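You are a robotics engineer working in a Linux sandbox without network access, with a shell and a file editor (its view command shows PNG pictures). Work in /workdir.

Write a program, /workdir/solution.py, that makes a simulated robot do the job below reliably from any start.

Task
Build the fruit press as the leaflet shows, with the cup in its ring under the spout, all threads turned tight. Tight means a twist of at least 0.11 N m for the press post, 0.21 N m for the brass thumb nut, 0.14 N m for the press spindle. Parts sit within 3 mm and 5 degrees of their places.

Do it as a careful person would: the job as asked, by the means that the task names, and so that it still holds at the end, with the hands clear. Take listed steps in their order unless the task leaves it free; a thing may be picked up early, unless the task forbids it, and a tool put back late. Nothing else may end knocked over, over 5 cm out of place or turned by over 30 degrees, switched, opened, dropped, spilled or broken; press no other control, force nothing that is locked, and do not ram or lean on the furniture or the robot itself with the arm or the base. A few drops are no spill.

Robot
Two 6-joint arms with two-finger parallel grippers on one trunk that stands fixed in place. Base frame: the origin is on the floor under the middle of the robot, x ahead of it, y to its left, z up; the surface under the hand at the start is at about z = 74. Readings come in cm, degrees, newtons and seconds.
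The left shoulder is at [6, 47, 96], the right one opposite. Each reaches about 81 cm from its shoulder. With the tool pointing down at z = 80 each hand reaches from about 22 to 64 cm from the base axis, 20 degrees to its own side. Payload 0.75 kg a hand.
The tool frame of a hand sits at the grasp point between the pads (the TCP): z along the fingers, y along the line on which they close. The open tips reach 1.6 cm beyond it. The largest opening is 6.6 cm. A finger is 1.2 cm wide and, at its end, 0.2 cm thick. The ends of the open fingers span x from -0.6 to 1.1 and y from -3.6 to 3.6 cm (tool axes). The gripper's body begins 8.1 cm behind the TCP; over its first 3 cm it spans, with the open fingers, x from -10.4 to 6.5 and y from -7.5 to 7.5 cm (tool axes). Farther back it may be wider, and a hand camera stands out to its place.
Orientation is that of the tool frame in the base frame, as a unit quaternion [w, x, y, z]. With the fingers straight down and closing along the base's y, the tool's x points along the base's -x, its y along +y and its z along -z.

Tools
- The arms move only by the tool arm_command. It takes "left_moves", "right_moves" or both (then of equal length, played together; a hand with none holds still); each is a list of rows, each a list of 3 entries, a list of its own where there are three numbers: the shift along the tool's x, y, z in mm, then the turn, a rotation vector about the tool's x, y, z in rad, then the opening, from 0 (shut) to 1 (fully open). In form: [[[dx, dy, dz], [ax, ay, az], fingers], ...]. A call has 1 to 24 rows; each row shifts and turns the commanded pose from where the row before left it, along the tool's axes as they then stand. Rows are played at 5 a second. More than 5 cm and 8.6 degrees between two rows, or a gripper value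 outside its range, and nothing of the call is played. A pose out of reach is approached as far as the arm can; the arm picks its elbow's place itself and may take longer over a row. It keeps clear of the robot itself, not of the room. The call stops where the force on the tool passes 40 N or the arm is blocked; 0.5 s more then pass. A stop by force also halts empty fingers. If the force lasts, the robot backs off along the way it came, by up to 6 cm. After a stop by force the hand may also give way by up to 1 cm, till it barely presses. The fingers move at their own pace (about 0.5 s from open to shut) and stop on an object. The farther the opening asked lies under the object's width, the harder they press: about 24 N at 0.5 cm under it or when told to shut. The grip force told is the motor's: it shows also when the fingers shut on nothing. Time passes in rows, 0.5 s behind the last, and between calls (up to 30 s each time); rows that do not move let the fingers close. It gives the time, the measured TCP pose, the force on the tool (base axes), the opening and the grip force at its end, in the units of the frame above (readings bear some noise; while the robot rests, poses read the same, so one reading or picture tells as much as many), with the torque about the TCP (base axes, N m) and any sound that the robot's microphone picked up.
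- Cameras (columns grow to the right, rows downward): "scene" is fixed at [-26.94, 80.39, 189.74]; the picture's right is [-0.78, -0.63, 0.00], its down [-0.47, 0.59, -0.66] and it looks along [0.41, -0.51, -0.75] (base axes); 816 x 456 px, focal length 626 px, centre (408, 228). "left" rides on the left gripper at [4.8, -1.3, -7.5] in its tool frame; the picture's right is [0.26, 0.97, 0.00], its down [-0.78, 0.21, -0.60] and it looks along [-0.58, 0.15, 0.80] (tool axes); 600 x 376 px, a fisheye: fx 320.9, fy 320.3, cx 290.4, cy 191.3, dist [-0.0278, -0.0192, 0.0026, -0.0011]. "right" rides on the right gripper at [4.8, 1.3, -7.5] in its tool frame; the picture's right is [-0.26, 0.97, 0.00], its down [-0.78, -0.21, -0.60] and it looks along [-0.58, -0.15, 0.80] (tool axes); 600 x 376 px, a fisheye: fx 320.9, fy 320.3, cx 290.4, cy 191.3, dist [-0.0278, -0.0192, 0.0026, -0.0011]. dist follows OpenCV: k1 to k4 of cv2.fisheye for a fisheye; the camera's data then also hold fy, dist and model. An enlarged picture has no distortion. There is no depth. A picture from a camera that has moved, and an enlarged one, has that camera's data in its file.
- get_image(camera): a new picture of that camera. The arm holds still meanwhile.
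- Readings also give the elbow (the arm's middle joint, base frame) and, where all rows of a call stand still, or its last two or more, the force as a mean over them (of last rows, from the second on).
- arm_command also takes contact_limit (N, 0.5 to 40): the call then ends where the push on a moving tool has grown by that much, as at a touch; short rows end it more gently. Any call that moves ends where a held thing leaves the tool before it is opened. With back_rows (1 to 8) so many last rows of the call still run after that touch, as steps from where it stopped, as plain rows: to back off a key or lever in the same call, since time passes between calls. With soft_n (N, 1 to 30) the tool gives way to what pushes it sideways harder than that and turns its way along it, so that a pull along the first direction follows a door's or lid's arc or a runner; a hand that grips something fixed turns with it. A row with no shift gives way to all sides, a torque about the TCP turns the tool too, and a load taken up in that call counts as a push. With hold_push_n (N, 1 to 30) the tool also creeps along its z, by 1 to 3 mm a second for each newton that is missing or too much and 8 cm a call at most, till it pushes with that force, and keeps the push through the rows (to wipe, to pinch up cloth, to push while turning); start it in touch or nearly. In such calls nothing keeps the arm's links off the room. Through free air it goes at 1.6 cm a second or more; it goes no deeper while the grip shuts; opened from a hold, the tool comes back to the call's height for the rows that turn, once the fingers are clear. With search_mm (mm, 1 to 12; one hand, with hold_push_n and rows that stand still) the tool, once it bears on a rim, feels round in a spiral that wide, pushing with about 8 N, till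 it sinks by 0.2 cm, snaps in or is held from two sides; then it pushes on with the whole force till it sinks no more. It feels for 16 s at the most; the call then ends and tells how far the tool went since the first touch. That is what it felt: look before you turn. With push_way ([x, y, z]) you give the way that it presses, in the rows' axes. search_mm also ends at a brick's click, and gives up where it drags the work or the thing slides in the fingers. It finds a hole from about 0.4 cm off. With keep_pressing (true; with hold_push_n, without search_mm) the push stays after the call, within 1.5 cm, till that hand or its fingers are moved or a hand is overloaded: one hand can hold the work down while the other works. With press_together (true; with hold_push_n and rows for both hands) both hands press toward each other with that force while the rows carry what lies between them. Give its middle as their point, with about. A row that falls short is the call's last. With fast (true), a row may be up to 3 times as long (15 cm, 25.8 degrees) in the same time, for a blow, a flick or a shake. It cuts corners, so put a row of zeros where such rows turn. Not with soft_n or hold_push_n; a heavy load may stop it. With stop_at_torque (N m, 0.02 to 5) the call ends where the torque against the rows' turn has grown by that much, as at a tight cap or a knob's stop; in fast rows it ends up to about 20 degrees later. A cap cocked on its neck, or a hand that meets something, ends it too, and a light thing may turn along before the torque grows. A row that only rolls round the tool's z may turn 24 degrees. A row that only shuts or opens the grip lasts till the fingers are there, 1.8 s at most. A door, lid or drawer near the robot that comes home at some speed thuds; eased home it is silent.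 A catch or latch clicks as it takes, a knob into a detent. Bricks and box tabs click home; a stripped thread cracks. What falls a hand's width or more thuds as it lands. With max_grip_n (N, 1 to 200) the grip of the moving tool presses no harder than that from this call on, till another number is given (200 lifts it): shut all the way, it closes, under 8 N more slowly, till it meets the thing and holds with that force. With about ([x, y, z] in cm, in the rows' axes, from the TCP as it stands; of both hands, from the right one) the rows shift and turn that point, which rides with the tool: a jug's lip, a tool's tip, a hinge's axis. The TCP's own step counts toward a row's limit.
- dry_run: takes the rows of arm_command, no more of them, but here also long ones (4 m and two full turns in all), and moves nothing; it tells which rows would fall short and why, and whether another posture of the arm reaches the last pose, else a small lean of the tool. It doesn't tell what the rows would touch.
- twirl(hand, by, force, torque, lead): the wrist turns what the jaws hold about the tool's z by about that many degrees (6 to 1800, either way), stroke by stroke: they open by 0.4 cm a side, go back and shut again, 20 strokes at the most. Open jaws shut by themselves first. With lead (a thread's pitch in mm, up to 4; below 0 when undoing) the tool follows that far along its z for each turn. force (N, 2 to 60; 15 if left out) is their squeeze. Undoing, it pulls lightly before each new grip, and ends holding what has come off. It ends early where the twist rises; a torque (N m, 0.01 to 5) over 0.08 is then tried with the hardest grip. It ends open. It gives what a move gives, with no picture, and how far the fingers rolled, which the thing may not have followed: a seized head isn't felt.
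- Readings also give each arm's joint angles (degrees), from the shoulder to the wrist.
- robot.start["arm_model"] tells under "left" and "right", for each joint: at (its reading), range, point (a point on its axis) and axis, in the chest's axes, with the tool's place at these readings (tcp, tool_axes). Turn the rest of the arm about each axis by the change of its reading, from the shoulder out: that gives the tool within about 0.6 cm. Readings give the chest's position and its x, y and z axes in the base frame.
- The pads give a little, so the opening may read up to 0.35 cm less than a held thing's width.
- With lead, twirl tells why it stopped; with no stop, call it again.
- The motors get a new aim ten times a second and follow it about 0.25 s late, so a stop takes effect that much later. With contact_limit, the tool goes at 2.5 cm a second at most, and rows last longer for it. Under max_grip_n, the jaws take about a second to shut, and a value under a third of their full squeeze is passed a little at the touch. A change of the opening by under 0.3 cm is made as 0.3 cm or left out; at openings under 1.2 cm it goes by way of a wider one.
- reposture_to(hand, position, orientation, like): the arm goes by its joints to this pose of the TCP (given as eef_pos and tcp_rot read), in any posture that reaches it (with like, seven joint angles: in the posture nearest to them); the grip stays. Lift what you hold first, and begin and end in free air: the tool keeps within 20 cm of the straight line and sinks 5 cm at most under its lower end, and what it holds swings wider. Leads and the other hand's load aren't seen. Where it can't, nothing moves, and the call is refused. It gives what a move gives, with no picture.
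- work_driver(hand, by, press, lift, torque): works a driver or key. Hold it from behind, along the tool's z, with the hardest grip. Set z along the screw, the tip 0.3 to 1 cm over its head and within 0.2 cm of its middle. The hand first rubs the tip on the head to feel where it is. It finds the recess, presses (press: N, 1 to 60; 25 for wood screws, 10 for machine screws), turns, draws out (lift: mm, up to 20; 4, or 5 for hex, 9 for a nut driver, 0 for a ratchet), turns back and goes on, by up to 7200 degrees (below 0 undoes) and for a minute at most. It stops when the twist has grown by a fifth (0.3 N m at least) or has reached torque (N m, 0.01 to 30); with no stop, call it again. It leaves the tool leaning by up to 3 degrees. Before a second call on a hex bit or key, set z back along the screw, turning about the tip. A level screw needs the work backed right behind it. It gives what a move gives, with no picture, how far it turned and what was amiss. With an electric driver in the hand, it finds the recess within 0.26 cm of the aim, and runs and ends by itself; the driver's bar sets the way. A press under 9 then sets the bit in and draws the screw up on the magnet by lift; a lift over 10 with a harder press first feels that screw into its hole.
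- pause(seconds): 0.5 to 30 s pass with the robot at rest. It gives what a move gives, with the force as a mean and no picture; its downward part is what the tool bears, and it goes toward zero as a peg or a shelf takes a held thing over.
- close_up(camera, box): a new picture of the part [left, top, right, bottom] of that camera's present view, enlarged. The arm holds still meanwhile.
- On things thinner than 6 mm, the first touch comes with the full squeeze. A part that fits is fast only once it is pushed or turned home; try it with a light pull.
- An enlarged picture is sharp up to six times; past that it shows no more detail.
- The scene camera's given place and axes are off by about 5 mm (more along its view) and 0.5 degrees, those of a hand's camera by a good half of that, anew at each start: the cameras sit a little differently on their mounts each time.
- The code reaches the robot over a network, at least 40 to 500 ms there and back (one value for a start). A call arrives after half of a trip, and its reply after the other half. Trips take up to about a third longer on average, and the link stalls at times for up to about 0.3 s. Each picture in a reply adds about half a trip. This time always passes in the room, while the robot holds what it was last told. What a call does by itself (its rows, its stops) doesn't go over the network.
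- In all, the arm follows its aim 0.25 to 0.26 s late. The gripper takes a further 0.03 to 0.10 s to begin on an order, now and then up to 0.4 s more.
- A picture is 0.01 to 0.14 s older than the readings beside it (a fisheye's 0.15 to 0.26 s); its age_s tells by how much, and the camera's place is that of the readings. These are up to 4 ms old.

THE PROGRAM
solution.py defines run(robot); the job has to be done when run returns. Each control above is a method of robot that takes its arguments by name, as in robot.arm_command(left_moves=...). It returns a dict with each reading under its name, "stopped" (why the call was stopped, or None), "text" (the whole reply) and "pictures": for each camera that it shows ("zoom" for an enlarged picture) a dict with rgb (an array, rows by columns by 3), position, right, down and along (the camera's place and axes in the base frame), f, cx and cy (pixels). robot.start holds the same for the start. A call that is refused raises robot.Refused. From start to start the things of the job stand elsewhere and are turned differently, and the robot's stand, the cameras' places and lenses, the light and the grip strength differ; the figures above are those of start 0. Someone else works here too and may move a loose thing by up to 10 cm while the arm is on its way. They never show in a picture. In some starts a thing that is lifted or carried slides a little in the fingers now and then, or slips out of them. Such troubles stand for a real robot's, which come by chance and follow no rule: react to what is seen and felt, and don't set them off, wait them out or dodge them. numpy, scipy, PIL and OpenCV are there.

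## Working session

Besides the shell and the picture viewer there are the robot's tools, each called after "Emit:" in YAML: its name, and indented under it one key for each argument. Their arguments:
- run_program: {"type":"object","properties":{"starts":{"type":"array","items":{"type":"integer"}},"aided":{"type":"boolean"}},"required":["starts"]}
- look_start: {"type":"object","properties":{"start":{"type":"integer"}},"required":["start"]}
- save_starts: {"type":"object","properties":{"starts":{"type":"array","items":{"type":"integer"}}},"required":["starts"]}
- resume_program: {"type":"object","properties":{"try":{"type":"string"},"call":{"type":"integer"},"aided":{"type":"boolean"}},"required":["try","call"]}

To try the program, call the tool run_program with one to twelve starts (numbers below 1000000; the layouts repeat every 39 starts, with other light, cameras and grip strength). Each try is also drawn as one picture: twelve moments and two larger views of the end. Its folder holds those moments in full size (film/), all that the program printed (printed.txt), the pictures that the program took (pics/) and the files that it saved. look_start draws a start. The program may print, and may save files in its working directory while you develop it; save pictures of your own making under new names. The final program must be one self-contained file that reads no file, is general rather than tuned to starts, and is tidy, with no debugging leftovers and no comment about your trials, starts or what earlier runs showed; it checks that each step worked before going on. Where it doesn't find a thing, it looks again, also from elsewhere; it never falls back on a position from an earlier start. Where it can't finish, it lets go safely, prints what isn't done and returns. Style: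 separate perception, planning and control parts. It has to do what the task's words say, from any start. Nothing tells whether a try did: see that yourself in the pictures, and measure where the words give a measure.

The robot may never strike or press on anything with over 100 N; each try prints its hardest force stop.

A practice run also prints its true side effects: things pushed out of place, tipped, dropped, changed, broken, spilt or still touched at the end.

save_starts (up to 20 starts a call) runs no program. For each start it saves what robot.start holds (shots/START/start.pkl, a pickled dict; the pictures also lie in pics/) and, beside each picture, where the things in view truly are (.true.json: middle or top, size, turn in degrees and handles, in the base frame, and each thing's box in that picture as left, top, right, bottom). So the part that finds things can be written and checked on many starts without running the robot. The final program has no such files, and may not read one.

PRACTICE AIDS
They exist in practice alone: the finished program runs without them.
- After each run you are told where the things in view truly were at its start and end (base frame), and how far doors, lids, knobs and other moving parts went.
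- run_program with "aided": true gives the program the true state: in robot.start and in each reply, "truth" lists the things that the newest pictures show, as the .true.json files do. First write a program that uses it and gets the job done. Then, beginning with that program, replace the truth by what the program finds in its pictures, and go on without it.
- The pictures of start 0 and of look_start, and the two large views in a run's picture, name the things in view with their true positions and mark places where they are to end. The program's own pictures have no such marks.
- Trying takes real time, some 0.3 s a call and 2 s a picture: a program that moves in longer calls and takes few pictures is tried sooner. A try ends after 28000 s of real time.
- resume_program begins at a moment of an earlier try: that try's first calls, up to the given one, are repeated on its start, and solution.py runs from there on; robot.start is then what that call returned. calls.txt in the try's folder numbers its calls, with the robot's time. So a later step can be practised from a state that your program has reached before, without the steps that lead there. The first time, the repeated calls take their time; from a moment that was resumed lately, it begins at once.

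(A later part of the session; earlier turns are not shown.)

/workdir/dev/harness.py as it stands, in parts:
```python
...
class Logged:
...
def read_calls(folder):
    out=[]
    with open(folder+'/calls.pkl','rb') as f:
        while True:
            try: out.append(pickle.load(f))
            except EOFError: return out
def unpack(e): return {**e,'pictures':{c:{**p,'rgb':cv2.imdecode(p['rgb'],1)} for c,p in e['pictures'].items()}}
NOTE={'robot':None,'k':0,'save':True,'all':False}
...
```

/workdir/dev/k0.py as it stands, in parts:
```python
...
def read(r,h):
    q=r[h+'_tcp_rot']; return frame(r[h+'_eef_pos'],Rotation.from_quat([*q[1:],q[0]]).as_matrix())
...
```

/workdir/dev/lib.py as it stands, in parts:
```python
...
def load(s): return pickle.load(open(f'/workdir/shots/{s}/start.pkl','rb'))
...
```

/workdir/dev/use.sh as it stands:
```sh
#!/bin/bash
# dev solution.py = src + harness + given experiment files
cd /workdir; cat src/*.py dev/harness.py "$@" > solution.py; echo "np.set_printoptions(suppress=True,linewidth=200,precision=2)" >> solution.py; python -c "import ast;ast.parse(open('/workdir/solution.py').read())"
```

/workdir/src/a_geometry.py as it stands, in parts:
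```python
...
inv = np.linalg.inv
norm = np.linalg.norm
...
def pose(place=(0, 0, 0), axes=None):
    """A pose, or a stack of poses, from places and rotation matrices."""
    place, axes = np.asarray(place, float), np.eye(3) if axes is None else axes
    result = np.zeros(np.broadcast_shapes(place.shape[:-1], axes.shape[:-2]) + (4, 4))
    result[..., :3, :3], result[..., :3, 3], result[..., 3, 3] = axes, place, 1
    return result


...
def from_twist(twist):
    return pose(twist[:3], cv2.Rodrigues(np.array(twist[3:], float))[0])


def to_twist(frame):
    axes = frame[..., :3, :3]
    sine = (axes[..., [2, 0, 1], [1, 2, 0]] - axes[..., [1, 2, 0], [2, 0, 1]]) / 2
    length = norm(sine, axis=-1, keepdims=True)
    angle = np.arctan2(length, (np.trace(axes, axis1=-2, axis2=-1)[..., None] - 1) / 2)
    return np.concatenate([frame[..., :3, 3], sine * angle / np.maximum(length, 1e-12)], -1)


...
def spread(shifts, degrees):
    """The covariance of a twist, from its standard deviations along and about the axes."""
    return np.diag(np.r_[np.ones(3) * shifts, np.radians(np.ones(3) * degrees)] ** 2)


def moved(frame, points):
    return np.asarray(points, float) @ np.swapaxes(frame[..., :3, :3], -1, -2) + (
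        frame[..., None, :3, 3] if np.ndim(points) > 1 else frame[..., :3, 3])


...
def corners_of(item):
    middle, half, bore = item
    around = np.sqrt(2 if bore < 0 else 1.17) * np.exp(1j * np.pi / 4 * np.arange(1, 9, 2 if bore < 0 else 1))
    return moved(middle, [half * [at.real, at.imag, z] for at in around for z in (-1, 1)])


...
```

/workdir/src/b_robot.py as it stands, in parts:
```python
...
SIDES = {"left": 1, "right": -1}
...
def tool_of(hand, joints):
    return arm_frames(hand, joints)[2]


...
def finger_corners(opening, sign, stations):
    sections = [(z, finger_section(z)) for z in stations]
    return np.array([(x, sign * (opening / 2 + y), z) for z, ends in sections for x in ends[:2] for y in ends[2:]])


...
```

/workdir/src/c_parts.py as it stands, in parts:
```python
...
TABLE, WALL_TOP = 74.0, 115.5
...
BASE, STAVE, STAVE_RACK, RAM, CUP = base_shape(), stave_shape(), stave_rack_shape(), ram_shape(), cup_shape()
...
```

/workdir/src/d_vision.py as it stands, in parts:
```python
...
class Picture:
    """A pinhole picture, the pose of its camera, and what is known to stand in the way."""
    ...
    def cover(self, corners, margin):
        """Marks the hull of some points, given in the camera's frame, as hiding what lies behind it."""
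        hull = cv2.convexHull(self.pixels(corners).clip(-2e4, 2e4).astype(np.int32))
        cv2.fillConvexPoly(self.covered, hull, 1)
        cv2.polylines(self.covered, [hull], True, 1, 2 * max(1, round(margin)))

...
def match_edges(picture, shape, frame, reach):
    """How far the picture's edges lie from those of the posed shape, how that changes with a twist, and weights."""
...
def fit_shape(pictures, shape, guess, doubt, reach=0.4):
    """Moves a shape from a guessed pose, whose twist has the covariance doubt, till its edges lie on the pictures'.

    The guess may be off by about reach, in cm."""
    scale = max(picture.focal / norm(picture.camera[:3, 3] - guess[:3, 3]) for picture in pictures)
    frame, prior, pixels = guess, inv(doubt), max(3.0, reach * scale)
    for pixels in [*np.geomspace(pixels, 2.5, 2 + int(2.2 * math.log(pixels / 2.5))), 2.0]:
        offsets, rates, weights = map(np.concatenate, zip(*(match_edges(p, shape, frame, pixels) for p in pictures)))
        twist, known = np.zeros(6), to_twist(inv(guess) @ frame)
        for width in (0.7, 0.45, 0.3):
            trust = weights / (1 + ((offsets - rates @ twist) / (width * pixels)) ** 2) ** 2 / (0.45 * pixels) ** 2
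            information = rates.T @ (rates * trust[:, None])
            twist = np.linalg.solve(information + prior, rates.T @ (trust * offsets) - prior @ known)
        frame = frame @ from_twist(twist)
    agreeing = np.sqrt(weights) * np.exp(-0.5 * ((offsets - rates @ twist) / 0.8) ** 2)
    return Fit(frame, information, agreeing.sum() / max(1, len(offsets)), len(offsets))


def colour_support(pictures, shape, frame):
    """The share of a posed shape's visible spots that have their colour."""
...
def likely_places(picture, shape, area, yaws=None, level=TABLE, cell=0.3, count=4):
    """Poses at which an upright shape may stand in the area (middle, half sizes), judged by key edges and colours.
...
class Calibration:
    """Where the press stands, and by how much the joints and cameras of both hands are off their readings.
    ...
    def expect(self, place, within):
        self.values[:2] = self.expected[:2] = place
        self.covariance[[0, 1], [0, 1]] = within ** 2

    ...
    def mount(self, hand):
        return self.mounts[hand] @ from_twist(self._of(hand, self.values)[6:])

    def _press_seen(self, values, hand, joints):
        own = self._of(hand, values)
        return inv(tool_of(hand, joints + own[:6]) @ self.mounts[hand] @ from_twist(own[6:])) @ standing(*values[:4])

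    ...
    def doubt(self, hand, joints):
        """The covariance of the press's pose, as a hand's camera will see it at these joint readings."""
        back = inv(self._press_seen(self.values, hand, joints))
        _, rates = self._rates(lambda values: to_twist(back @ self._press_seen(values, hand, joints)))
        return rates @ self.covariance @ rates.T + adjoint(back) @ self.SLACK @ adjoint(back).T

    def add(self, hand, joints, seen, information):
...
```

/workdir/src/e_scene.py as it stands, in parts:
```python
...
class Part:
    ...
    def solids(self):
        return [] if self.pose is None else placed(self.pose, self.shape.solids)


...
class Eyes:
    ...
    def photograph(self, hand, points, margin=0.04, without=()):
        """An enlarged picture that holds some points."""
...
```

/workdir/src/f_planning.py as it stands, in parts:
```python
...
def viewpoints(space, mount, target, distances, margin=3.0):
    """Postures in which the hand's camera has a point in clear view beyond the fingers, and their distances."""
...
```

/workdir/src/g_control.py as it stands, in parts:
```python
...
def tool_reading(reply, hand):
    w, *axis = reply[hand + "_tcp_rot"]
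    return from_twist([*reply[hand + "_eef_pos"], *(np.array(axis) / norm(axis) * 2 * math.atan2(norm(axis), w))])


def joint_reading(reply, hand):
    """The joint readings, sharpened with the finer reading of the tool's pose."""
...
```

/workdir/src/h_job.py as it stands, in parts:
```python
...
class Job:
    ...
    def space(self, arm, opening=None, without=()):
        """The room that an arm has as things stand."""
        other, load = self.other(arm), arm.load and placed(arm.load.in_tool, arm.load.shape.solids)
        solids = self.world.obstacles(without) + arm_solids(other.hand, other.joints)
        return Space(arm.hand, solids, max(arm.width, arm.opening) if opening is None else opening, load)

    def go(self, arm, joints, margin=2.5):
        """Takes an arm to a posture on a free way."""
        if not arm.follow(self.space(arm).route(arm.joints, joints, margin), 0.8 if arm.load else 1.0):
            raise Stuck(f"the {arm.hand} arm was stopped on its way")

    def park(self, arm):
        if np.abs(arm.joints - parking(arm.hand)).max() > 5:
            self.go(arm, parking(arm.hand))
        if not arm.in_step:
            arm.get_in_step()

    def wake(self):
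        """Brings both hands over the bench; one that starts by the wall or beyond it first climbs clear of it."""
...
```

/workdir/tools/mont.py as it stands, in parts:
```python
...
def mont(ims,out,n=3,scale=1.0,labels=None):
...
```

```bash
cd /workdir && ls runs/013_start23 runs/013_start23/show | head -50; cat tools/mont.py; cat runs/013_start34/notes.txt; cat runs/013_start14/notes.txt
```

```text
runs/013_start23:
calls.pkl
calls.txt
film
film.png
notes.txt
pics
printed.txt
show
solution.py

runs/013_start23/show:
0006_press_left.jpg
0008_press_left.jpg
0010_press_left.jpg
0012_press_left.jpg
0015_press_left.jpg
0018_press_left.jpg
0021_press_left.jpg
0024_press_left.jpg
0027_press_left.jpg
0030_press_left.jpg
0033_press_left.jpg
0036_press_left.jpg
0039_press_left.jpg
0042_press_left.jpg
import pickle,numpy as np,cv2,sys
from PIL import Image
def mont(ims,out,n=3,scale=1.0,labels=None):
    ims=[np.ascontiguousarray(i) for i in ims]
    if scale!=1: ims=[cv2.resize(i,None,fx=scale,fy=scale,interpolation=cv2.INTER_AREA if scale<1 else cv2.INTER_CUBIC) for i in ims]
    H=max(i.shape[0] for i in ims); W=max(i.shape[1] for i in ims)
    o=np.zeros((H*((len(ims)+n-1)//n),W*min(n,len(ims)),3),np.uint8)
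    for k,i in enumerate(ims):
        i=i.copy()
        if labels is not None: cv2.putText(i,str(labels[k]),(4,16),0,0.55,(0,0,0),3); cv2.putText(i,str(labels[k]),(4,16),0,0.55,(255,255,0),1)
        o[k//n*H:k//n*H+i.shape[0],k%n*W:k%n*W+i.shape[1]]=i
    Image.fromarray(o).save(out)
if __name__=='__main__':
    L=pickle.load(open(sys.argv[1],'rb')); ids=[int(a) for a in sys.argv[5:]]
    mont([L[i]['pic']['rgb'] for i in ids],sys.argv[2],int(sys.argv[3]),float(sys.argv[4]),[f"{i} {L[i]['tag']}" for i in ids])
[6] press left off=7.05 support=0.84 seen=687 err=[-0.85  0.99  0.56  0.22  3.37  0.42]
[8] press left off=0.87 support=0.83 seen=675 err=[ 0.31 -0.34  0.01 -0.3   0.    0.03]
[12] press left off=1.36 support=0.86 seen=660 err=[-0.06  0.74  0.16  0.1   0.02 -0.02]
[15] press left off=0.24 support=0.91 seen=573 err=[-0.25 -0.13 -0.1   0.09 -0.02 -0.29]
[17] press left off=0.15 support=0.89 seen=498 err=[-0.05  0.09 -0.1   0.06  0.04  0.06]
[20] press left off=0.15 support=0.89 seen=628 err=[ 0.02  0.01  0.03  0.05 -0.08 -0.06]
[23] press left off=0.14 support=0.90 seen=598 err=[ 0.02  0.    0.03 -0.14  0.06  0.13]
[36] press right off=7.55 support=0.85 seen=677 err=[-0.98  0.79  0.51  1.53 -0.82 -0.44]
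[38] press right off=0.76 support=0.81 seen=667 err=[ 0.02  0.04  0.05 -0.01 -0.06  0.05]
[42] press right off=0.63 support=0.83 seen=653 err=[ 0.14 -0.01 -0.03  0.03  0.03  0.04]
[44] press right off=0.21 support=0.85 seen=624 err=[-0.02  0.07  0.03  0.19 -0.23  0.03]
[46] press right off=0.20 support=0.91 seen=555 err=[-0.04  0.12  0.05  0.17  0.02  0.06]
[49] press right off=0.16 support=0.87 seen=598 err=[-0.01 -0.02 -0.06  0.13  0.09 -0.08]
[51] press right off=0.16 support=0.86 seen=543 err=[-0.   -0.18 -0.2  -0.26  0.07 -0.02]
[62] search stave rack support=0.54 at=[42.84 43.52 73.93] yaw=87.80 lean=0.27
[62] search post rack support=0.34 at=[45.97 44.56 74.2 ] yaw=87.77 lean=0.23
[62] search hoop support=0.44 at=[ 51.33 -10.83  73.92] yaw=173.21 lean=0.31
[62] search ram support=0.44 at=[28.52 39.87 74.09] yaw=-0.00 lean=0.19
[62] search yoke support=0.67 at=[ 24.67 -15.42  73.93] yaw=94.92 lean=0.12
[62] search cup support=0.49 at=[40.34 62.63 73.93] yaw=0.00 lean=0.06
[62] search leaflet support=0.77 at=[ 66.91 -15.43  74.01] yaw=-8.13 lean=0.16
[62] search spindle support=0.48 at=[ 44.49 -29.17  75.37] yaw=22.52 lean=87.57
[9] press left off=7.62 support=0.84 seen=668 err=[ 1.1  -0.32 -0.05  1.49  0.24 -2.35]
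[11] press left off=0.65 support=0.83 seen=683 err=[ 0.2   0.07  0.14 -0.17 -0.62  0.39]
[13] press left off=1.11 support=0.83 seen=654 err=[ 0.17  0.18  0.09 -0.31 -0.    0.16]
[16] press left off=0.31 support=0.87 seen=650 err=[ 0.08  0.1  -0.   -0.36  0.57 -0.4 ]
[18] press left off=0.15 support=0.81 seen=684 err=[-0.05  0.11 -0.06 -0.04 -0.01  0.1 ]
[21] press left off=0.15 support=0.87 seen=516 err=[ 0.03 -0.11  0.07 -0.19 -0.08 -0.03]
[23] press left off=0.15 support=0.87 seen=502 err=[ 0.05 -0.    0.04 -0.09 -0.06  0.01]
[38] press right off=7.77 support=0.40 seen=671 err=[-1.21  1.57 -0.02  1.41  1.8  -5.96]
[40] press right off=7.74 support=0.84 seen=661 err=[-1.45  1.19  0.62  2.78  3.33 -5.07]
[42] press right off=0.55 support=0.82 seen=674 err=[0.04 0.23 0.06 0.05 0.15 0.17]
[46] press right off=0.57 support=0.87 seen=672 err=[ 0.17  0.29  0.15  0.21 -0.01  0.09]
[48] press right off=0.26 support=0.86 seen=625 err=[-0.14 -0.1  -0.09  0.09 -0.04  0.17]
[50] press right off=0.16 support=0.88 seen=644 err=[ 0.04  0.12 -0.    0.15  0.02  0.15]
[52] press right off=0.18 support=0.88 seen=523 err=[-0.12  0.15 -0.03  0.09  0.04  0.12]
[55] press right off=0.14 support=0.87 seen=628 err=[-0.04  0.13  0.08  0.2   0.06  0.03]
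[67] search stave rack support=0.63 at=[63.36 31.77 73.9 ] yaw=87.17 lean=0.15
[67] search post rack support=0.32 at=[60.28 30.65 74.04] yaw=87.74 lean=0.16
[67] search hoop support=0.50 at=[ 67.25 -32.2   73.93] yaw=-0.55 lean=0.13
[67] search ram support=0.55 at=[55.46 53.89 73.87] yaw=-0.00 lean=0.41
[67] search yoke support=0.53 at=[ 40.45 -25.    73.88] yaw=86.93 lean=0.08
[67] search cup support=0.46 at=[47.52 43.46 73.96] yaw=-0.00 lean=0.04
[67] search leaflet support=0.27 at=[39.22 -2.56 73.95] yaw=-1.91 lean=0.18
[67] search spindle support=0.52 at=[ 55.91 -19.73  74.36] yaw=158.27 lean=82.20
```

```bash
cd /workdir && python -c "
import cv2,sys
sys.path.insert(0,'tools')
from mont import mont
fs=['0006','0008','0010','0012','0015','0018']
mont([cv2.imread(f'runs/013_start23/show/{f}_press_left.jpg')[...,::-1] for f in fs],'/tmp/a.png',3,0.8,fs)"
```

```text
(no output)
```

View /tmp/a.png

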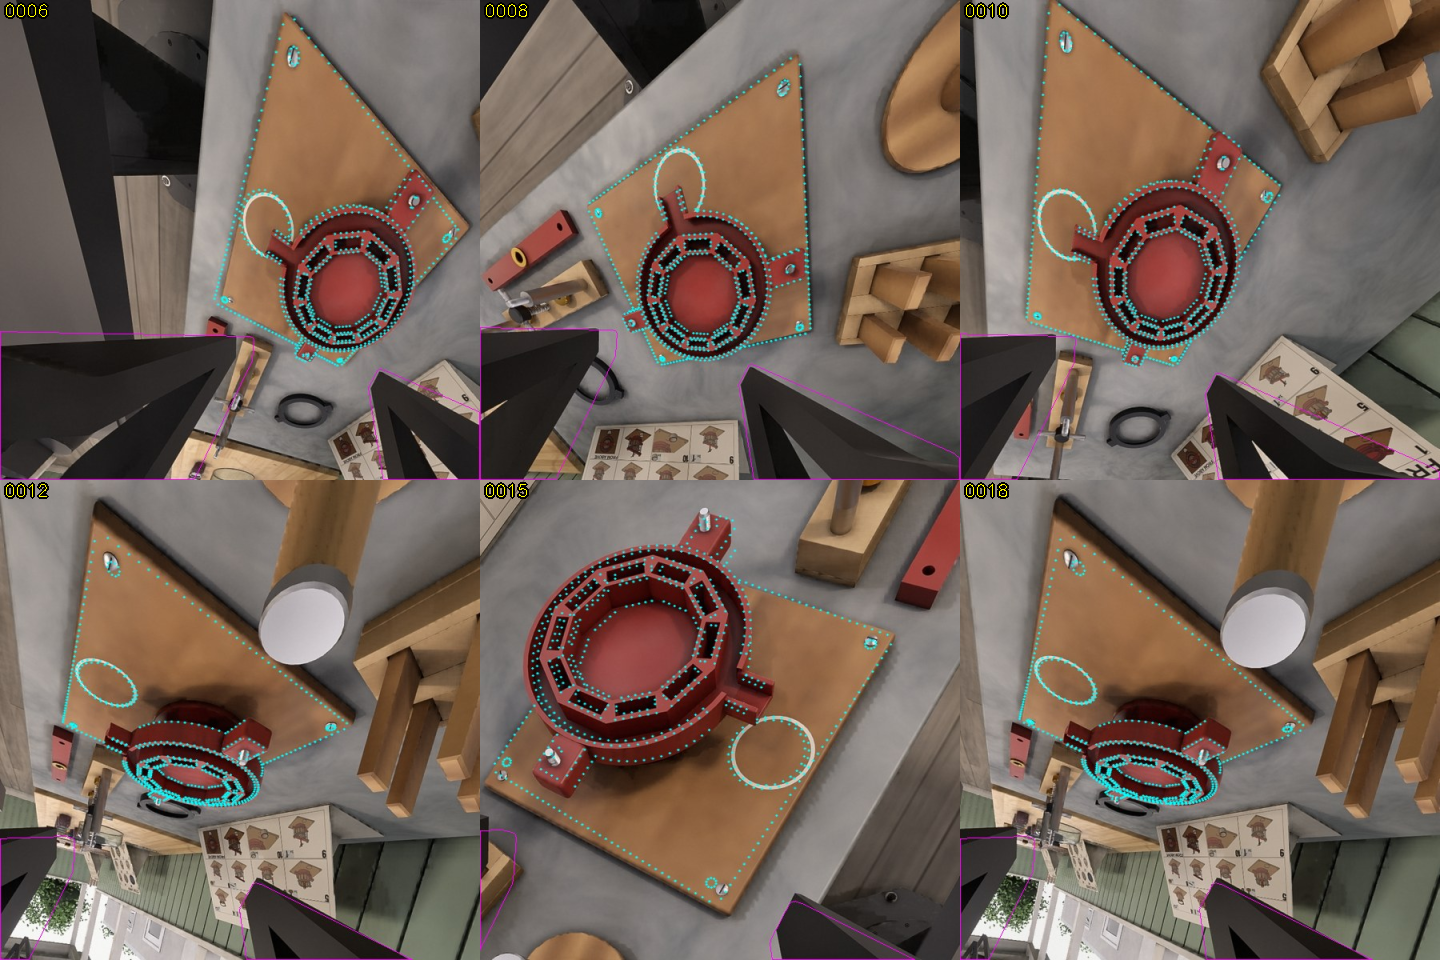

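```bash
cd /workdir && cat > dev/t12.py <<'EOF'
exec(open('/workdir/dev/lib.py').read())
NOTE['save']=False
s=23; st=load(s); calls=read_calls(f'runs/013_start{s}')
press=pickle.load(open('dev/bases.pkl','rb'))[s]; print(press)
mounts={h: inv(tool_reading(st,h))@Picture(st['pictures'][h]).stated for h in SIDES}
cal=Calibration(mounts); cal.expect(np.array(press)[:2,3] if np.ndim(press)==2 else press[:2],2.0)
out=[]
for i,(n,kw,e) in enumerate(calls):
    if 'left_joint angles' in e: last=e
    if n=='close_up':
        p=Picture(unpack(e)['pictures']['zoom']); q=joint_reading(last,'left')
        p.camera=tool_of('left',q)@mounts['left']
        for sign in (1,-1): p.cover(moved(inv(mounts['left']), finger_corners(6.6, sign, (1.7, -4.4, -5.6))), 0.012 * p.focal)
        best=None
        t=time.time()
        leads=[l for lift in (-3,-1.5,0,1.5,3) for l in likely_places(p,BASE,(cal.press[:3,3],10),np.arange(-12,13,3.),TABLE+lift,0.4,2)]
        res=[]
        for sc,g in sorted(leads,key=lambda l:-l[0])[:4]:
            f=fit_shape([p],BASE,g,spread(3,5),0.7); f2=fit_shape([p],BASE,f.pose,spread(3,5),0.7); res.append((round(f.support,2),round(f2.support,2)))
            if best is None or f2.support>best.support: best=f2
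        print(i+1,q.round(0),res,best.pose[:3,3],to_twist(best.pose)[3:]*57.3,round(time.time()-t,1))
        if best.support>0.75: out.append((q,inv(p.camera)@best.pose,best.information))
    if i>22: break
for q,seen,info in out:
    d=cal.doubt('left',q); err=to_twist(inv(cal._press_seen(cal.values,'left',q))@seen)
    print('pred sd',np.sqrt(np.diag(d))*[1,1,1,57,57,57],'err',err*[1,1,1,57,57,57])
    cal.add('left',q,seen,info); print('   ',cal.values[:16])
for q,seen,info in out: print(to_twist(inv(cal._press_seen(cal.values,'left',q))@seen)*[1,1,1,57,57,57])
EOF
export OMP_NUM_THREADS=1 OPENBLAS_NUM_THREADS=1; python dev/t12.py
```

```text
[[ 1.   -0.   -0.   45.74]
 [ 0.    1.   -0.    5.13]
 [ 0.    0.    1.   74.06]
 [ 0.    0.    0.    1.  ]]
6 [ 50.  26.  60.  -1.  82. -28.] [(np.float64(0.45), np.float64(0.73)), (np.float64(0.36), np.float64(0.59)), (np.float64(0.46), np.float64(0.82)), (np.float64(0.31), np.float64(0.3))] [47.71  6.17 74.85] [ 3.49 -4.65 -3.38] 0.4
8 [40. 39. 38. 10. 97.  4.] [(np.float64(0.82), np.float64(0.85)), (np.float64(0.39), np.float64(0.45)), (np.float64(0.59), np.float64(0.67)), (np.float64(0.23), np.float64(0.26))] [47.47  6.3  74.18] [ 3.7  -4.29 -1.96] 0.4
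10 [ 56.  30.  52. -11.  87. -30.] [(np.float64(0.77), np.float64(0.86)), (np.float64(0.41), np.float64(0.44)), (np.float64(0.46), np.float64(0.64)), (np.float64(0.28), np.float64(0.27))] [48.01  5.88 75.47] [ 3.43 -5.15 -3.24] 0.4
12 [   1.  -10.  143.   70.   57. -126.] [(np.float64(0.2), np.float64(0.25)), (np.float64(0.27), np.float64(0.29)), (np.float64(0.24), np.float64(0.25)), (np.float64(0.21), np.float64(0.22))] [41.46  8.01 71.24] [ 2.19 -0.55 -5.  ] 0.4
15 [ 46. -34. 146.   3.  20. 138.] [(np.float64(0.3), np.float64(0.88)), (np.float64(0.24), np.float64(0.26)), (np.float64(0.21), np.float64(0.24)), (np.float64(0.2), np.float64(0.23))] [46.35  4.95 75.26] [ 4.43 -5.51 -4.94] 0.4
18 [   0.  -10.  144.   71.   58. -127.] [(np.float64(0.21), np.float64(0.2)), (np.float64(0.29), np.float64(0.37)), (np.float64(0.18), np.float64(0.19)), (np.float64(0.21), np.float64(0.22))] [41.51  6.99 70.87] [ 2.02 -0.99 -8.11] 0.4
21 [ 46. -34. 146.   5.  19. 136.] [(np.float64(0.31), np.float64(0.88)), (np.float64(0.19), np.float64(0.24)), (np.float64(0.19), np.float64(0.19)), (np.float64(0.33), np.float64(0.88))] [46.34  4.88 75.29] [ 4.21 -5.4  -4.79] 0.4
24 [   0.  -10.  144.   70.   58. -126.] [(np.float64(0.2), np.float64(0.24)), (np.float64(0.33), np.float64(0.38)), (np.float64(0.17), np.float64(0.19)), (np.float64(0.19), np.float64(0.2))] [41.54  6.99 70.78] [ 2.1  -1.29 -7.62] 0.4
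pred sd [3.77 3.84 3.1  3.68 3.41 5.3 ] err [ 1.97  1.05  0.85  3.47 -4.62 -3.37]
    [44.53  3.81 74.   -1.48 -0.66  0.42  0.21  5.35 -0.21  1.66  0.   -0.01  0.01 -0.   -0.   -0.  ]
pred sd [0.33 0.34 0.2  0.47 0.29 0.25] err [ 0.21 -0.3   0.22 -0.06 -0.23  0.64]
    [44.91  2.87 74.   -1.11 -0.53  2.47 -3.43  5.73  1.15  2.14 -0.1  -0.02  0.23  0.    0.    0.  ]
pred sd [0.1  0.11 0.07 0.19 0.16 0.18] err [-0.06  0.   -0.11  0.17 -0.37 -0.08]
    [44.76  3.15 74.01 -0.86 -0.43  1.74 -2.93  5.48  1.64  2.51  0.14 -0.2   0.53 -0.   -0.   -0.  ]
pred sd [0.33 0.25 0.48 0.4  0.34 0.18] err [ 1.15 -0.16  1.44 -0.14 -0.17 -0.02]
    [44.77  3.62 74.03 -1.1  -0.51 -0.26 -0.21  5.69  1.03  2.13  0.48 -0.17  1.01 -0.    0.    0.  ]
pred sd [0.08 0.08 0.07 0.11 0.11 0.1 ] err [ 0.04 -0.04  0.07 -0.22  0.11  0.2 ]
    [44.79  3.66 74.03 -0.98 -0.46 -0.27 -0.2   5.54  1.04  2.26  0.5  -0.17  1.   -0.    0.   -0.  ]
[-0.03 -0.04 -0.04 -0.04  0.17 -0.15]
[-0.1   0.09  0.03  0.11 -0.05  0.22]
[ 0.13 -0.02  0.04  0.16 -0.26 -0.18]
[ 0.01  0.06 -0.02  0.1  -0.04 -0.01]
[ 0.03 -0.02  0.04 -0.13  0.07  0.13]
```

```bash
cd /workdir && python - <<'EOF'
import re
p='src/d_vision.py'; s=open(p).read()
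old=s[s.index("    frame, prior, pixels = guess, inv(doubt), max(3.0, reach * scale)"):s.index("    agreeing = np.sqrt(weights)")]
new='''    frame, prior, pixels = guess, inv(doubt), max(3.0, reach * scale)
    for step in range(30):
        offsets, rates, weights = map(np.concatenate, zip(*(match_edges(p, shape, frame, pixels) for p in pictures)))
        twist, known = np.zeros(6), to_twist(inv(guess) @ frame)
        for width in (0.7, 0.45, 0.3):
            trust = weights / (1 + ((offsets - rates @ twist) / (width * pixels)) ** 2) ** 2 / (0.45 * pixels) ** 2
            information = rates.T @ (rates * trust[:, None])
            twist = np.linalg.solve(information + prior, rates.T @ (trust * offsets) - prior @ known)
        frame = frame @ from_twist(twist)
        if norm(rates @ twist) <= 0.07 * pixels * math.sqrt(len(offsets)) or step > 18:
            if pixels == 2:
                break
            pixels = max(2, 0.62 * pixels)
'''
s=s.replace(old,new); open(p,'w').write(s)
EOF
cat > dev/e9.py <<'EOF'
def run(robot):
    robot=NOTE['robot']=Logged(robot); job=Job(robot); job.wake(); cal=job.calibration
    for hand,a in job.arms.items():
        Q,far=viewpoints(job.space(a),cal.mount(hand),moved(cal.press,(-2,0,5)),(26,32,40),5.0)
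        down=-tool_of(hand,Q)[:,2,2]; ch=[int((100*down-far).argmax())]
        while len(ch)<26: ch.append(int((norm((Q[:,None]-Q[ch])*[2,1.5,1,.7,1,.5],axis=2).min(1)-far).argmax()))
        todo=ch[1:]; order=ch[:1]
        while todo: k=min(todo,key=lambda k:np.abs(Q[k]-Q[order[-1]]).max()); todo.remove(k); order.append(k)
        for k in order:
            job.go(a,Q[k],5.0); job.eyes.photograph(hand,moved(cal.press,np.vstack([corners_of(s) for s in BASE.solids[:-1]])),0.16)
        job.park(a)
    print(cal.press[:3,3],robot.t)
EOF
dev/use.sh dev/e9.py; export OMP_NUM_THREADS=1 OPENBLAS_NUM_THREADS=1; python dev/t12.py
```

```text
[[ 1.   -0.   -0.   45.74]
 [ 0.    1.   -0.    5.13]
 [ 0.    0.    1.   74.06]
 [ 0.    0.    0.    1.  ]]
6 [ 50.  26.  60.  -1.  82. -28.] [(np.float64(0.84), np.float64(0.84)), (np.float64(0.84), np.float64(0.84)), (np.float64(0.84), np.float64(0.84)), (np.float64(0.32), np.float64(0.84))] [47.73  6.2  74.87] [ 3.69 -4.89 -3.21] 0.6
8 [40. 39. 38. 10. 97.  4.] [(np.float64(0.85), np.float64(0.85)), (np.float64(0.85), np.float64(0.85)), (np.float64(0.84), np.float64(0.85)), (np.float64(0.28), np.float64(0.28))] [47.47  6.3  74.17] [ 3.69 -4.3  -1.96] 0.5
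10 [ 56.  30.  52. -11.  87. -30.] [(np.float64(0.86), np.float64(0.85)), (np.float64(0.85), np.float64(0.86)), (np.float64(0.85), np.float64(0.86)), (np.float64(0.3), np.float64(0.3))] [48.01  5.87 75.47] [ 3.43 -5.15 -3.24] 0.5
12 [   1.  -10.  143.   70.   57. -126.] [(np.float64(0.26), np.float64(0.27)), (np.float64(0.33), np.float64(0.33)), (np.float64(0.28), np.float64(0.28)), (np.float64(0.24), np.float64(0.24))] [41.46  8.44 71.43] [ 3.66 -1.3  -4.83] 0.6
15 [ 46. -34. 146.   3.  20. 138.] [(np.float64(0.88), np.float64(0.88)), (np.float64(0.24), np.float64(0.25)), (np.float64(0.88), np.float64(0.88)), (np.float64(0.24), np.float64(0.24))] [46.35  4.95 75.26] [ 4.45 -5.53 -4.93] 0.6
18 [   0.  -10.  144.   71.   58. -127.] [(np.float64(0.3), np.float64(0.31)), (np.float64(0.35), np.float64(0.36)), (np.float64(0.18), np.float64(0.18)), (np.float64(0.35), np.float64(0.35))] [41.49  7.35 71.09] [ 2.95  0.58 -8.91] 0.6
21 [ 46. -34. 146.   5.  19. 136.] [(np.float64(0.88), np.float64(0.88)), (np.float64(0.24), np.float64(0.26)), (np.float64(0.24), np.float64(0.24)), (np.float64(0.88), np.float64(0.88))] [46.34  4.88 75.29] [ 4.21 -5.4  -4.79] 0.7
24 [   0.  -10.  144.   70.   58. -126.] [(np.float64(0.27), np.float64(0.3)), (np.float64(0.36), np.float64(0.36)), (np.float64(0.36), np.float64(0.4)), (np.float64(0.2), np.float64(0.22))] [41.11  8.47 71.5 ] [ 6.36  0.36 -5.12] 0.7
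pred sd [3.77 3.84 3.1  3.68 3.41 5.3 ] err [ 1.99  1.07  0.87  3.67 -4.86 -3.19]
    [44.33  3.63 74.   -1.36 -0.62  0.43  0.21  5.66 -0.23  1.67  0.   -0.01  0.01 -0.   -0.   -0.  ]
pred sd [0.33 0.34 0.2  0.47 0.28 0.25] err [ 0.22 -0.35  0.25 -0.3  -0.06  0.42]
    [44.73  2.97 74.   -0.62 -0.34  2.27 -3.11  5.64  1.17  2.71  0.05 -0.1   0.17  0.    0.    0.  ]
pred sd [0.1  0.11 0.07 0.18 0.15 0.17] err [-0.04 -0.04 -0.08 -0.05 -0.26 -0.22]
    [44.71  3.16 74.01 -0.71 -0.37  1.89 -3.07  5.45  1.68  2.68  0.17 -0.22  0.42 -0.   -0.   -0.  ]
pred sd [0.31 0.24 0.46 0.39 0.33 0.18] err [ 1.18 -0.18  1.5  -0.07 -0.08 -0.05]
    [44.72  3.63 74.03 -0.95 -0.45 -0.28 -0.12  5.67  0.95  2.28  0.54 -0.17  0.96 -0.    0.   -0.  ]
pred sd [0.08 0.08 0.07 0.11 0.11 0.1 ] err [ 0.04 -0.04  0.07 -0.25  0.14  0.18]
    [44.74  3.67 74.03 -0.85 -0.41 -0.29 -0.11  5.53  0.96  2.39  0.57 -0.17  0.95 -0.    0.   -0.  ]
[-0.02 -0.01 -0.03  0.1   0.03 -0.04]
[-0.1   0.07  0.03  0.02 -0.02  0.2 ]
[ 0.13 -0.03  0.04  0.08 -0.18 -0.25]
[ 0.01  0.06 -0.02  0.12 -0.04 -0.01]
[ 0.03 -0.02  0.04 -0.15  0.08  0.13]
```

Emit:
run_program:
  starts: [23,1,10]
  aided: true

```text
start 23: the program ran to its end; ended at 195 s after 115 calls; force stops 0; side effects: none; picture: runs/014_start23/film.png
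truly, at the start (base frame, cm): oak stave middle [53.6, 41.9, 79.7], turned -99.0 degrees; oak stave middle [53.0, 37.8, 79.7], turned -99.0 degrees; oak stave middle [52.3, 33.6, 79.7], turned -99.0 degrees; oak stave middle [51.6, 29.5, 79.7], turned -99.0 degrees; oak stave middle [50.9, 25.3, 79.7], turned -99.0 degrees; oak stave middle [59.2, 41.0, 79.7], turned -99.0 degrees; oak stave middle [58.5, 36.9, 79.7], turned -99.0 degrees; oak stave middle [57.8, 32.7, 79.7], turned -99.0 degrees; oak stave middle [57.1, 28.6, 79.7], turned -99.0 degrees; oak stave middle [56.5, 24.4, 79.7], turned -99.0 degrees; basket hoop middle [56.4, -28.4, 74.8], turned -36.0 degrees; pressing ram middle [37.7, 30.0, 79.6], turned -80.0 degrees; press yoke middle [30.6, -24.9, 75.0], turned -89.0 degrees; enamel juice cup middle [36.4, 42.1, 75.7], turned -166.0 degrees; press post middle [38.3, -14.4, 83.7], turned -88.0 degrees; brass thumb nut middle [38.5, -19.3, 77.5], turned -88.0 degrees
truly, at the end (base frame, cm): oak stave middle [53.6, 41.9, 79.7], turned -99.0 degrees; oak stave middle [53.0, 37.8, 79.7], turned -99.0 degrees; oak stave middle [52.3, 33.6, 79.7], turned -99.0 degrees; oak stave middle [51.6, 29.5, 79.7], turned -99.0 degrees; oak stave middle [50.9, 25.3, 79.7], turned -99.0 degrees; oak stave middle [59.2, 41.0, 79.7], turned -99.0 degrees; oak stave middle [58.5, 36.9, 79.7], turned -99.0 degrees; oak stave middle [57.8, 32.7, 79.7], turned -99.0 degrees; oak stave middle [57.1, 28.6, 79.7], turned -99.0 degrees; oak stave middle [56.5, 24.4, 79.7], turned -99.0 degrees; basket hoop middle [56.4, -28.4, 74.8], turned -36.0 degrees; pressing ram middle [37.7, 30.0, 79.6], turned -80.0 degrees; press yoke middle [30.6, -24.9, 75.0], turned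 -89.0 degrees; enamel juice cup middle [36.4, 42.1, 75.7], turned -166.0 degrees; press post middle [38.3, -14.4, 83.7], turned -88.0 degrees; brass thumb nut middle [38.5, -19.3, 77.5], turned -88.0 degrees
[45.74  5.14 74.  ] 195.3

start 1: the program ran to its end; ended at 245 s after 115 calls; force stops 0; side effects: none; picture: runs/014_start1/film.png
truly, at the start (base frame, cm): oak stave middle [52.5, 43.4, 79.7], turned -88.0 degrees; oak stave middle [52.7, 39.2, 79.7], turned -88.0 degrees; oak stave middle [52.9, 35.0, 79.7], turned -88.0 degrees; oak stave middle [53.1, 30.8, 79.7], turned -88.0 degrees; oak stave middle [53.3, 26.6, 79.7], turned -88.0 degrees; oak stave middle [58.1, 43.6, 79.7], turned -88.0 degrees; oak stave middle [58.3, 39.4, 79.7], turned -88.0 degrees; oak stave middle [58.5, 35.2, 79.7], turned -88.0 degrees; oak stave middle [58.7, 31.0, 79.7], turned -88.0 degrees; oak stave middle [58.9, 26.8, 79.7], turned -88.0 degrees; basket hoop middle [49.6, -24.5, 74.8], turned 5.0 degrees; pressing ram middle [38.6, 28.9, 79.6], turned -51.0 degrees; press yoke middle [28.9, -33.1, 75.0], turned -87.0 degrees; enamel juice cup middle [41.5, 41.6, 75.7], turned 64.0 degrees; press post middle [37.3, -14.6, 83.7], turned -91.0 degrees; brass thumb nut middle [37.2, -19.5, 77.5], turned -91.0 degrees
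truly, at the end (base frame, cm): oak stave middle [52.5, 43.4, 79.7], turned -88.0 degrees; oak stave middle [52.7, 39.2, 79.7], turned -88.0 degrees; oak stave middle [52.9, 35.0, 79.7], turned -88.0 degrees; oak stave middle [53.1, 30.8, 79.7], turned -88.0 degrees; oak stave middle [53.3, 26.6, 79.7], turned -88.0 degrees; oak stave middle [58.1, 43.6, 79.7], turned -88.0 degrees; oak stave middle [58.3, 39.4, 79.7], turned -88.0 degrees; oak stave middle [58.5, 35.2, 79.7], turned -88.0 degrees; oak stave middle [58.7, 31.0, 79.7], turned -88.0 degrees; oak stave middle [58.9, 26.8, 79.7], turned -88.0 degrees; basket hoop middle [49.6, -24.5, 74.8], turned 5.0 degrees; pressing ram middle [38.6, 28.9, 79.6], turned -51.0 degrees; press yoke middle [28.9, -33.1, 75.0], turned -87.0 degrees; enamel juice cup middle [41.5, 41.6, 75.7], turned 64.0 degrees; press post middle [37.3, -14.6, 83.7], turned -91.0 degrees; brass thumb nut middle [37.2, -19.5, 77.5], turned -91.0 degrees
[47.14  5.33 74.  ] 244.4

start 10: the program ran to its end; ended at 241 s after 119 calls; force stops 0; side effects: none; picture: runs/014_start10/film.png
truly, at the start (base frame, cm): oak stave middle [41.8, 52.6, 79.7], turned -92.0 degrees; oak stave middle [41.7, 48.4, 79.7], turned -92.0 degrees; oak stave middle [41.6, 44.2, 79.7], turned -92.0 degrees; oak stave middle [41.5, 40.0, 79.7], turned -92.0 degrees; oak stave middle [41.4, 35.8, 79.7], turned -92.0 degrees; oak stave middle [47.4, 52.4, 79.7], turned -92.0 degrees; oak stave middle [47.3, 48.2, 79.7], turned -92.0 degrees; oak stave middle [47.2, 44.1, 79.7], turned -92.0 degrees; oak stave middle [47.1, 39.9, 79.7], turned -92.0 degrees; oak stave middle [47.0, 35.7, 79.7], turned -92.0 degrees; basket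 hoop middle [52.9, -22.1, 74.8], turned 93.0 degrees; pressing ram middle [29.0, 48.9, 79.6], turned 115.0 degrees; press yoke middle [29.9, -27.1, 75.0], turned 89.0 degrees; enamel juice cup middle [55.8, 63.8, 75.7], turned -102.0 degrees; press post middle [37.3, -7.6, 83.7], turned -93.0 degrees; brass thumb nut middle [37.1, -12.5, 77.5], turned -93.0 degrees
truly, at the end (base frame, cm): oak stave middle [41.8, 52.6, 79.7], turned -92.0 degrees; oak stave middle [41.7, 48.4, 79.7], turned -92.0 degrees; oak stave middle [41.6, 44.2, 79.7], turned -92.0 degrees; oak stave middle [41.5, 40.0, 79.7], turned -92.0 degrees; oak stave middle [41.4, 35.8, 79.7], turned -92.0 degrees; oak stave middle [47.4, 52.4, 79.7], turned -92.0 degrees; oak stave middle [47.3, 48.2, 79.7], turned -92.0 degrees; oak stave middle [47.2, 44.1, 79.7], turned -92.0 degrees; oak stave middle [47.1, 39.9, 79.7], turned -92.0 degrees; oak stave middle [47.0, 35.7, 79.7], turned -92.0 degrees; basket hoop middle [52.9, -22.1, 74.8], turned 93.0 degrees; pressing ram middle [29.0, 48.9, 79.6], turned 115.0 degrees; press yoke middle [29.9, -27.1, 75.0], turned 89.0 degrees; enamel juice cup middle [55.8, 63.8, 75.7], turned -102.0 degrees; press post middle [37.3, -7.6, 83.7], turned -93.0 degrees; brass thumb nut middle [37.1, -12.5, 77.5], turned -93.0 degrees
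[45.7  17.22 74.  ] 241.3
```

```bash
cd /workdir && cat > dev/t13.py <<'EOF'
exec(open('/workdir/dev/lib.py').read())
NOTE['save']=False
DATA={}
for s in (23,1,10):
    st=load(s); calls=read_calls(f'runs/014_start{s}'); press=pickle.load(open('dev/bases.pkl','rb'))[s]
    pics={'left':[],'right':[]}; mounts={}
    for i,(n,kw,e) in enumerate(calls):
        if 'left_joint angles' in e: last=e
        if n=='close_up':
            h=kw['camera']; p=Picture(unpack(e)['pictures']['zoom']); p.q=joint_reading(last,h); p.m=inv(tool_of(h,p.q))@p.stated; pics[h].append(p)
    for h in SIDES:
        m0=inv(tool_reading(st,h))@Picture(st['pictures'][h]).stated
        ms=np.array([to_twist(inv(m0)@p.m) for p in pics[h]]); print(s,h,'mount scatter',ms.mean(0)*[1,1,1,57,57,57],ms.std(0)*[1,1,1,57,57,57]); mounts[h]=m0
    for h in SIDES:
        good={}
        for rnd in range(3):
            for k,p in enumerate(pics[h]):
                if k in good: continue
                p.camera=p.stated
                if rnd==0:
                    for sign in (1,-1): p.cover(moved(inv(mounts[h]), finger_corners(6.6, sign, (1.7, -4.4, -5.6))), 0.012 * p.focal)
                    gs=[g for sc,g in sorted([l for lift in (-3,-1.5,0,1.5,3) for l in likely_places(p,BASE,(press[:3,3],8),np.arange(-12,13,3.),TABLE+lift,0.4,2)],key=lambda l:-l[0])[:3]]
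                else: gs=[p.camera@cal._press_seen(cal.values,h,p.q)]
                f=max((fit_shape([p],BASE,g,spread(3,5),0.7) for g in gs),key=lambda f:f.support)
                if f.support>0.75: good[k]=(p.q,inv(p.camera)@f.pose,f.information,f.support)
            cal=Calibration(mounts); cal.expect(press[:2,3],2)
            for q,seen,info,_ in good.values(): cal.add(h,q,seen,info)
            print(s,h,rnd,len(good))
        DATA[s,h]=(mounts[h],list(good.values()))
pickle.dump(DATA,open('dev/sight.pkl','wb'))
EOF
export OMP_NUM_THREADS=1 OPENBLAS_NUM_THREADS=1; python dev/t13.py
```

```text
23 left mount scatter [-0.02  0.03  0.01 -0.04 -0.07 -0.01] [0.03 0.04 0.03 0.07 0.07 0.08]
23 right mount scatter [ 0.02  0.01 -0.04 -0.08  0.03  0.01] [0.05 0.06 0.05 0.07 0.08 0.06]
23 left 0 24
23 left 1 26
23 left 2 26
23 right 0 26
23 right 1 26
23 right 2 26
1 left mount scatter [ 0.01 -0.01 -0.02 -0.01  0.07  0.06] [0.04 0.03 0.03 0.07 0.09 0.08]
1 right mount scatter [-0.    0.02  0.01 -0.03  0.06  0.09] [0.05 0.04 0.04 0.08 0.08 0.1 ]
1 left 0 26
1 left 1 26
1 left 2 26
1 right 0 26
1 right 1 26
1 right 2 26
10 left mount scatter [ 0.02  0.01 -0.    0.02  0.06  0.01] [0.03 0.03 0.03 0.09 0.1  0.09]
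10 right mount scatter [-0.01 -0.01 -0.01  0.04 -0.09 -0.06] [0.05 0.04 0.03 0.09 0.1  0.11]
10 left 0 26
10 left 1 26
10 left 2 26
10 right 0 26
10 right 1 26
10 right 2 26
```

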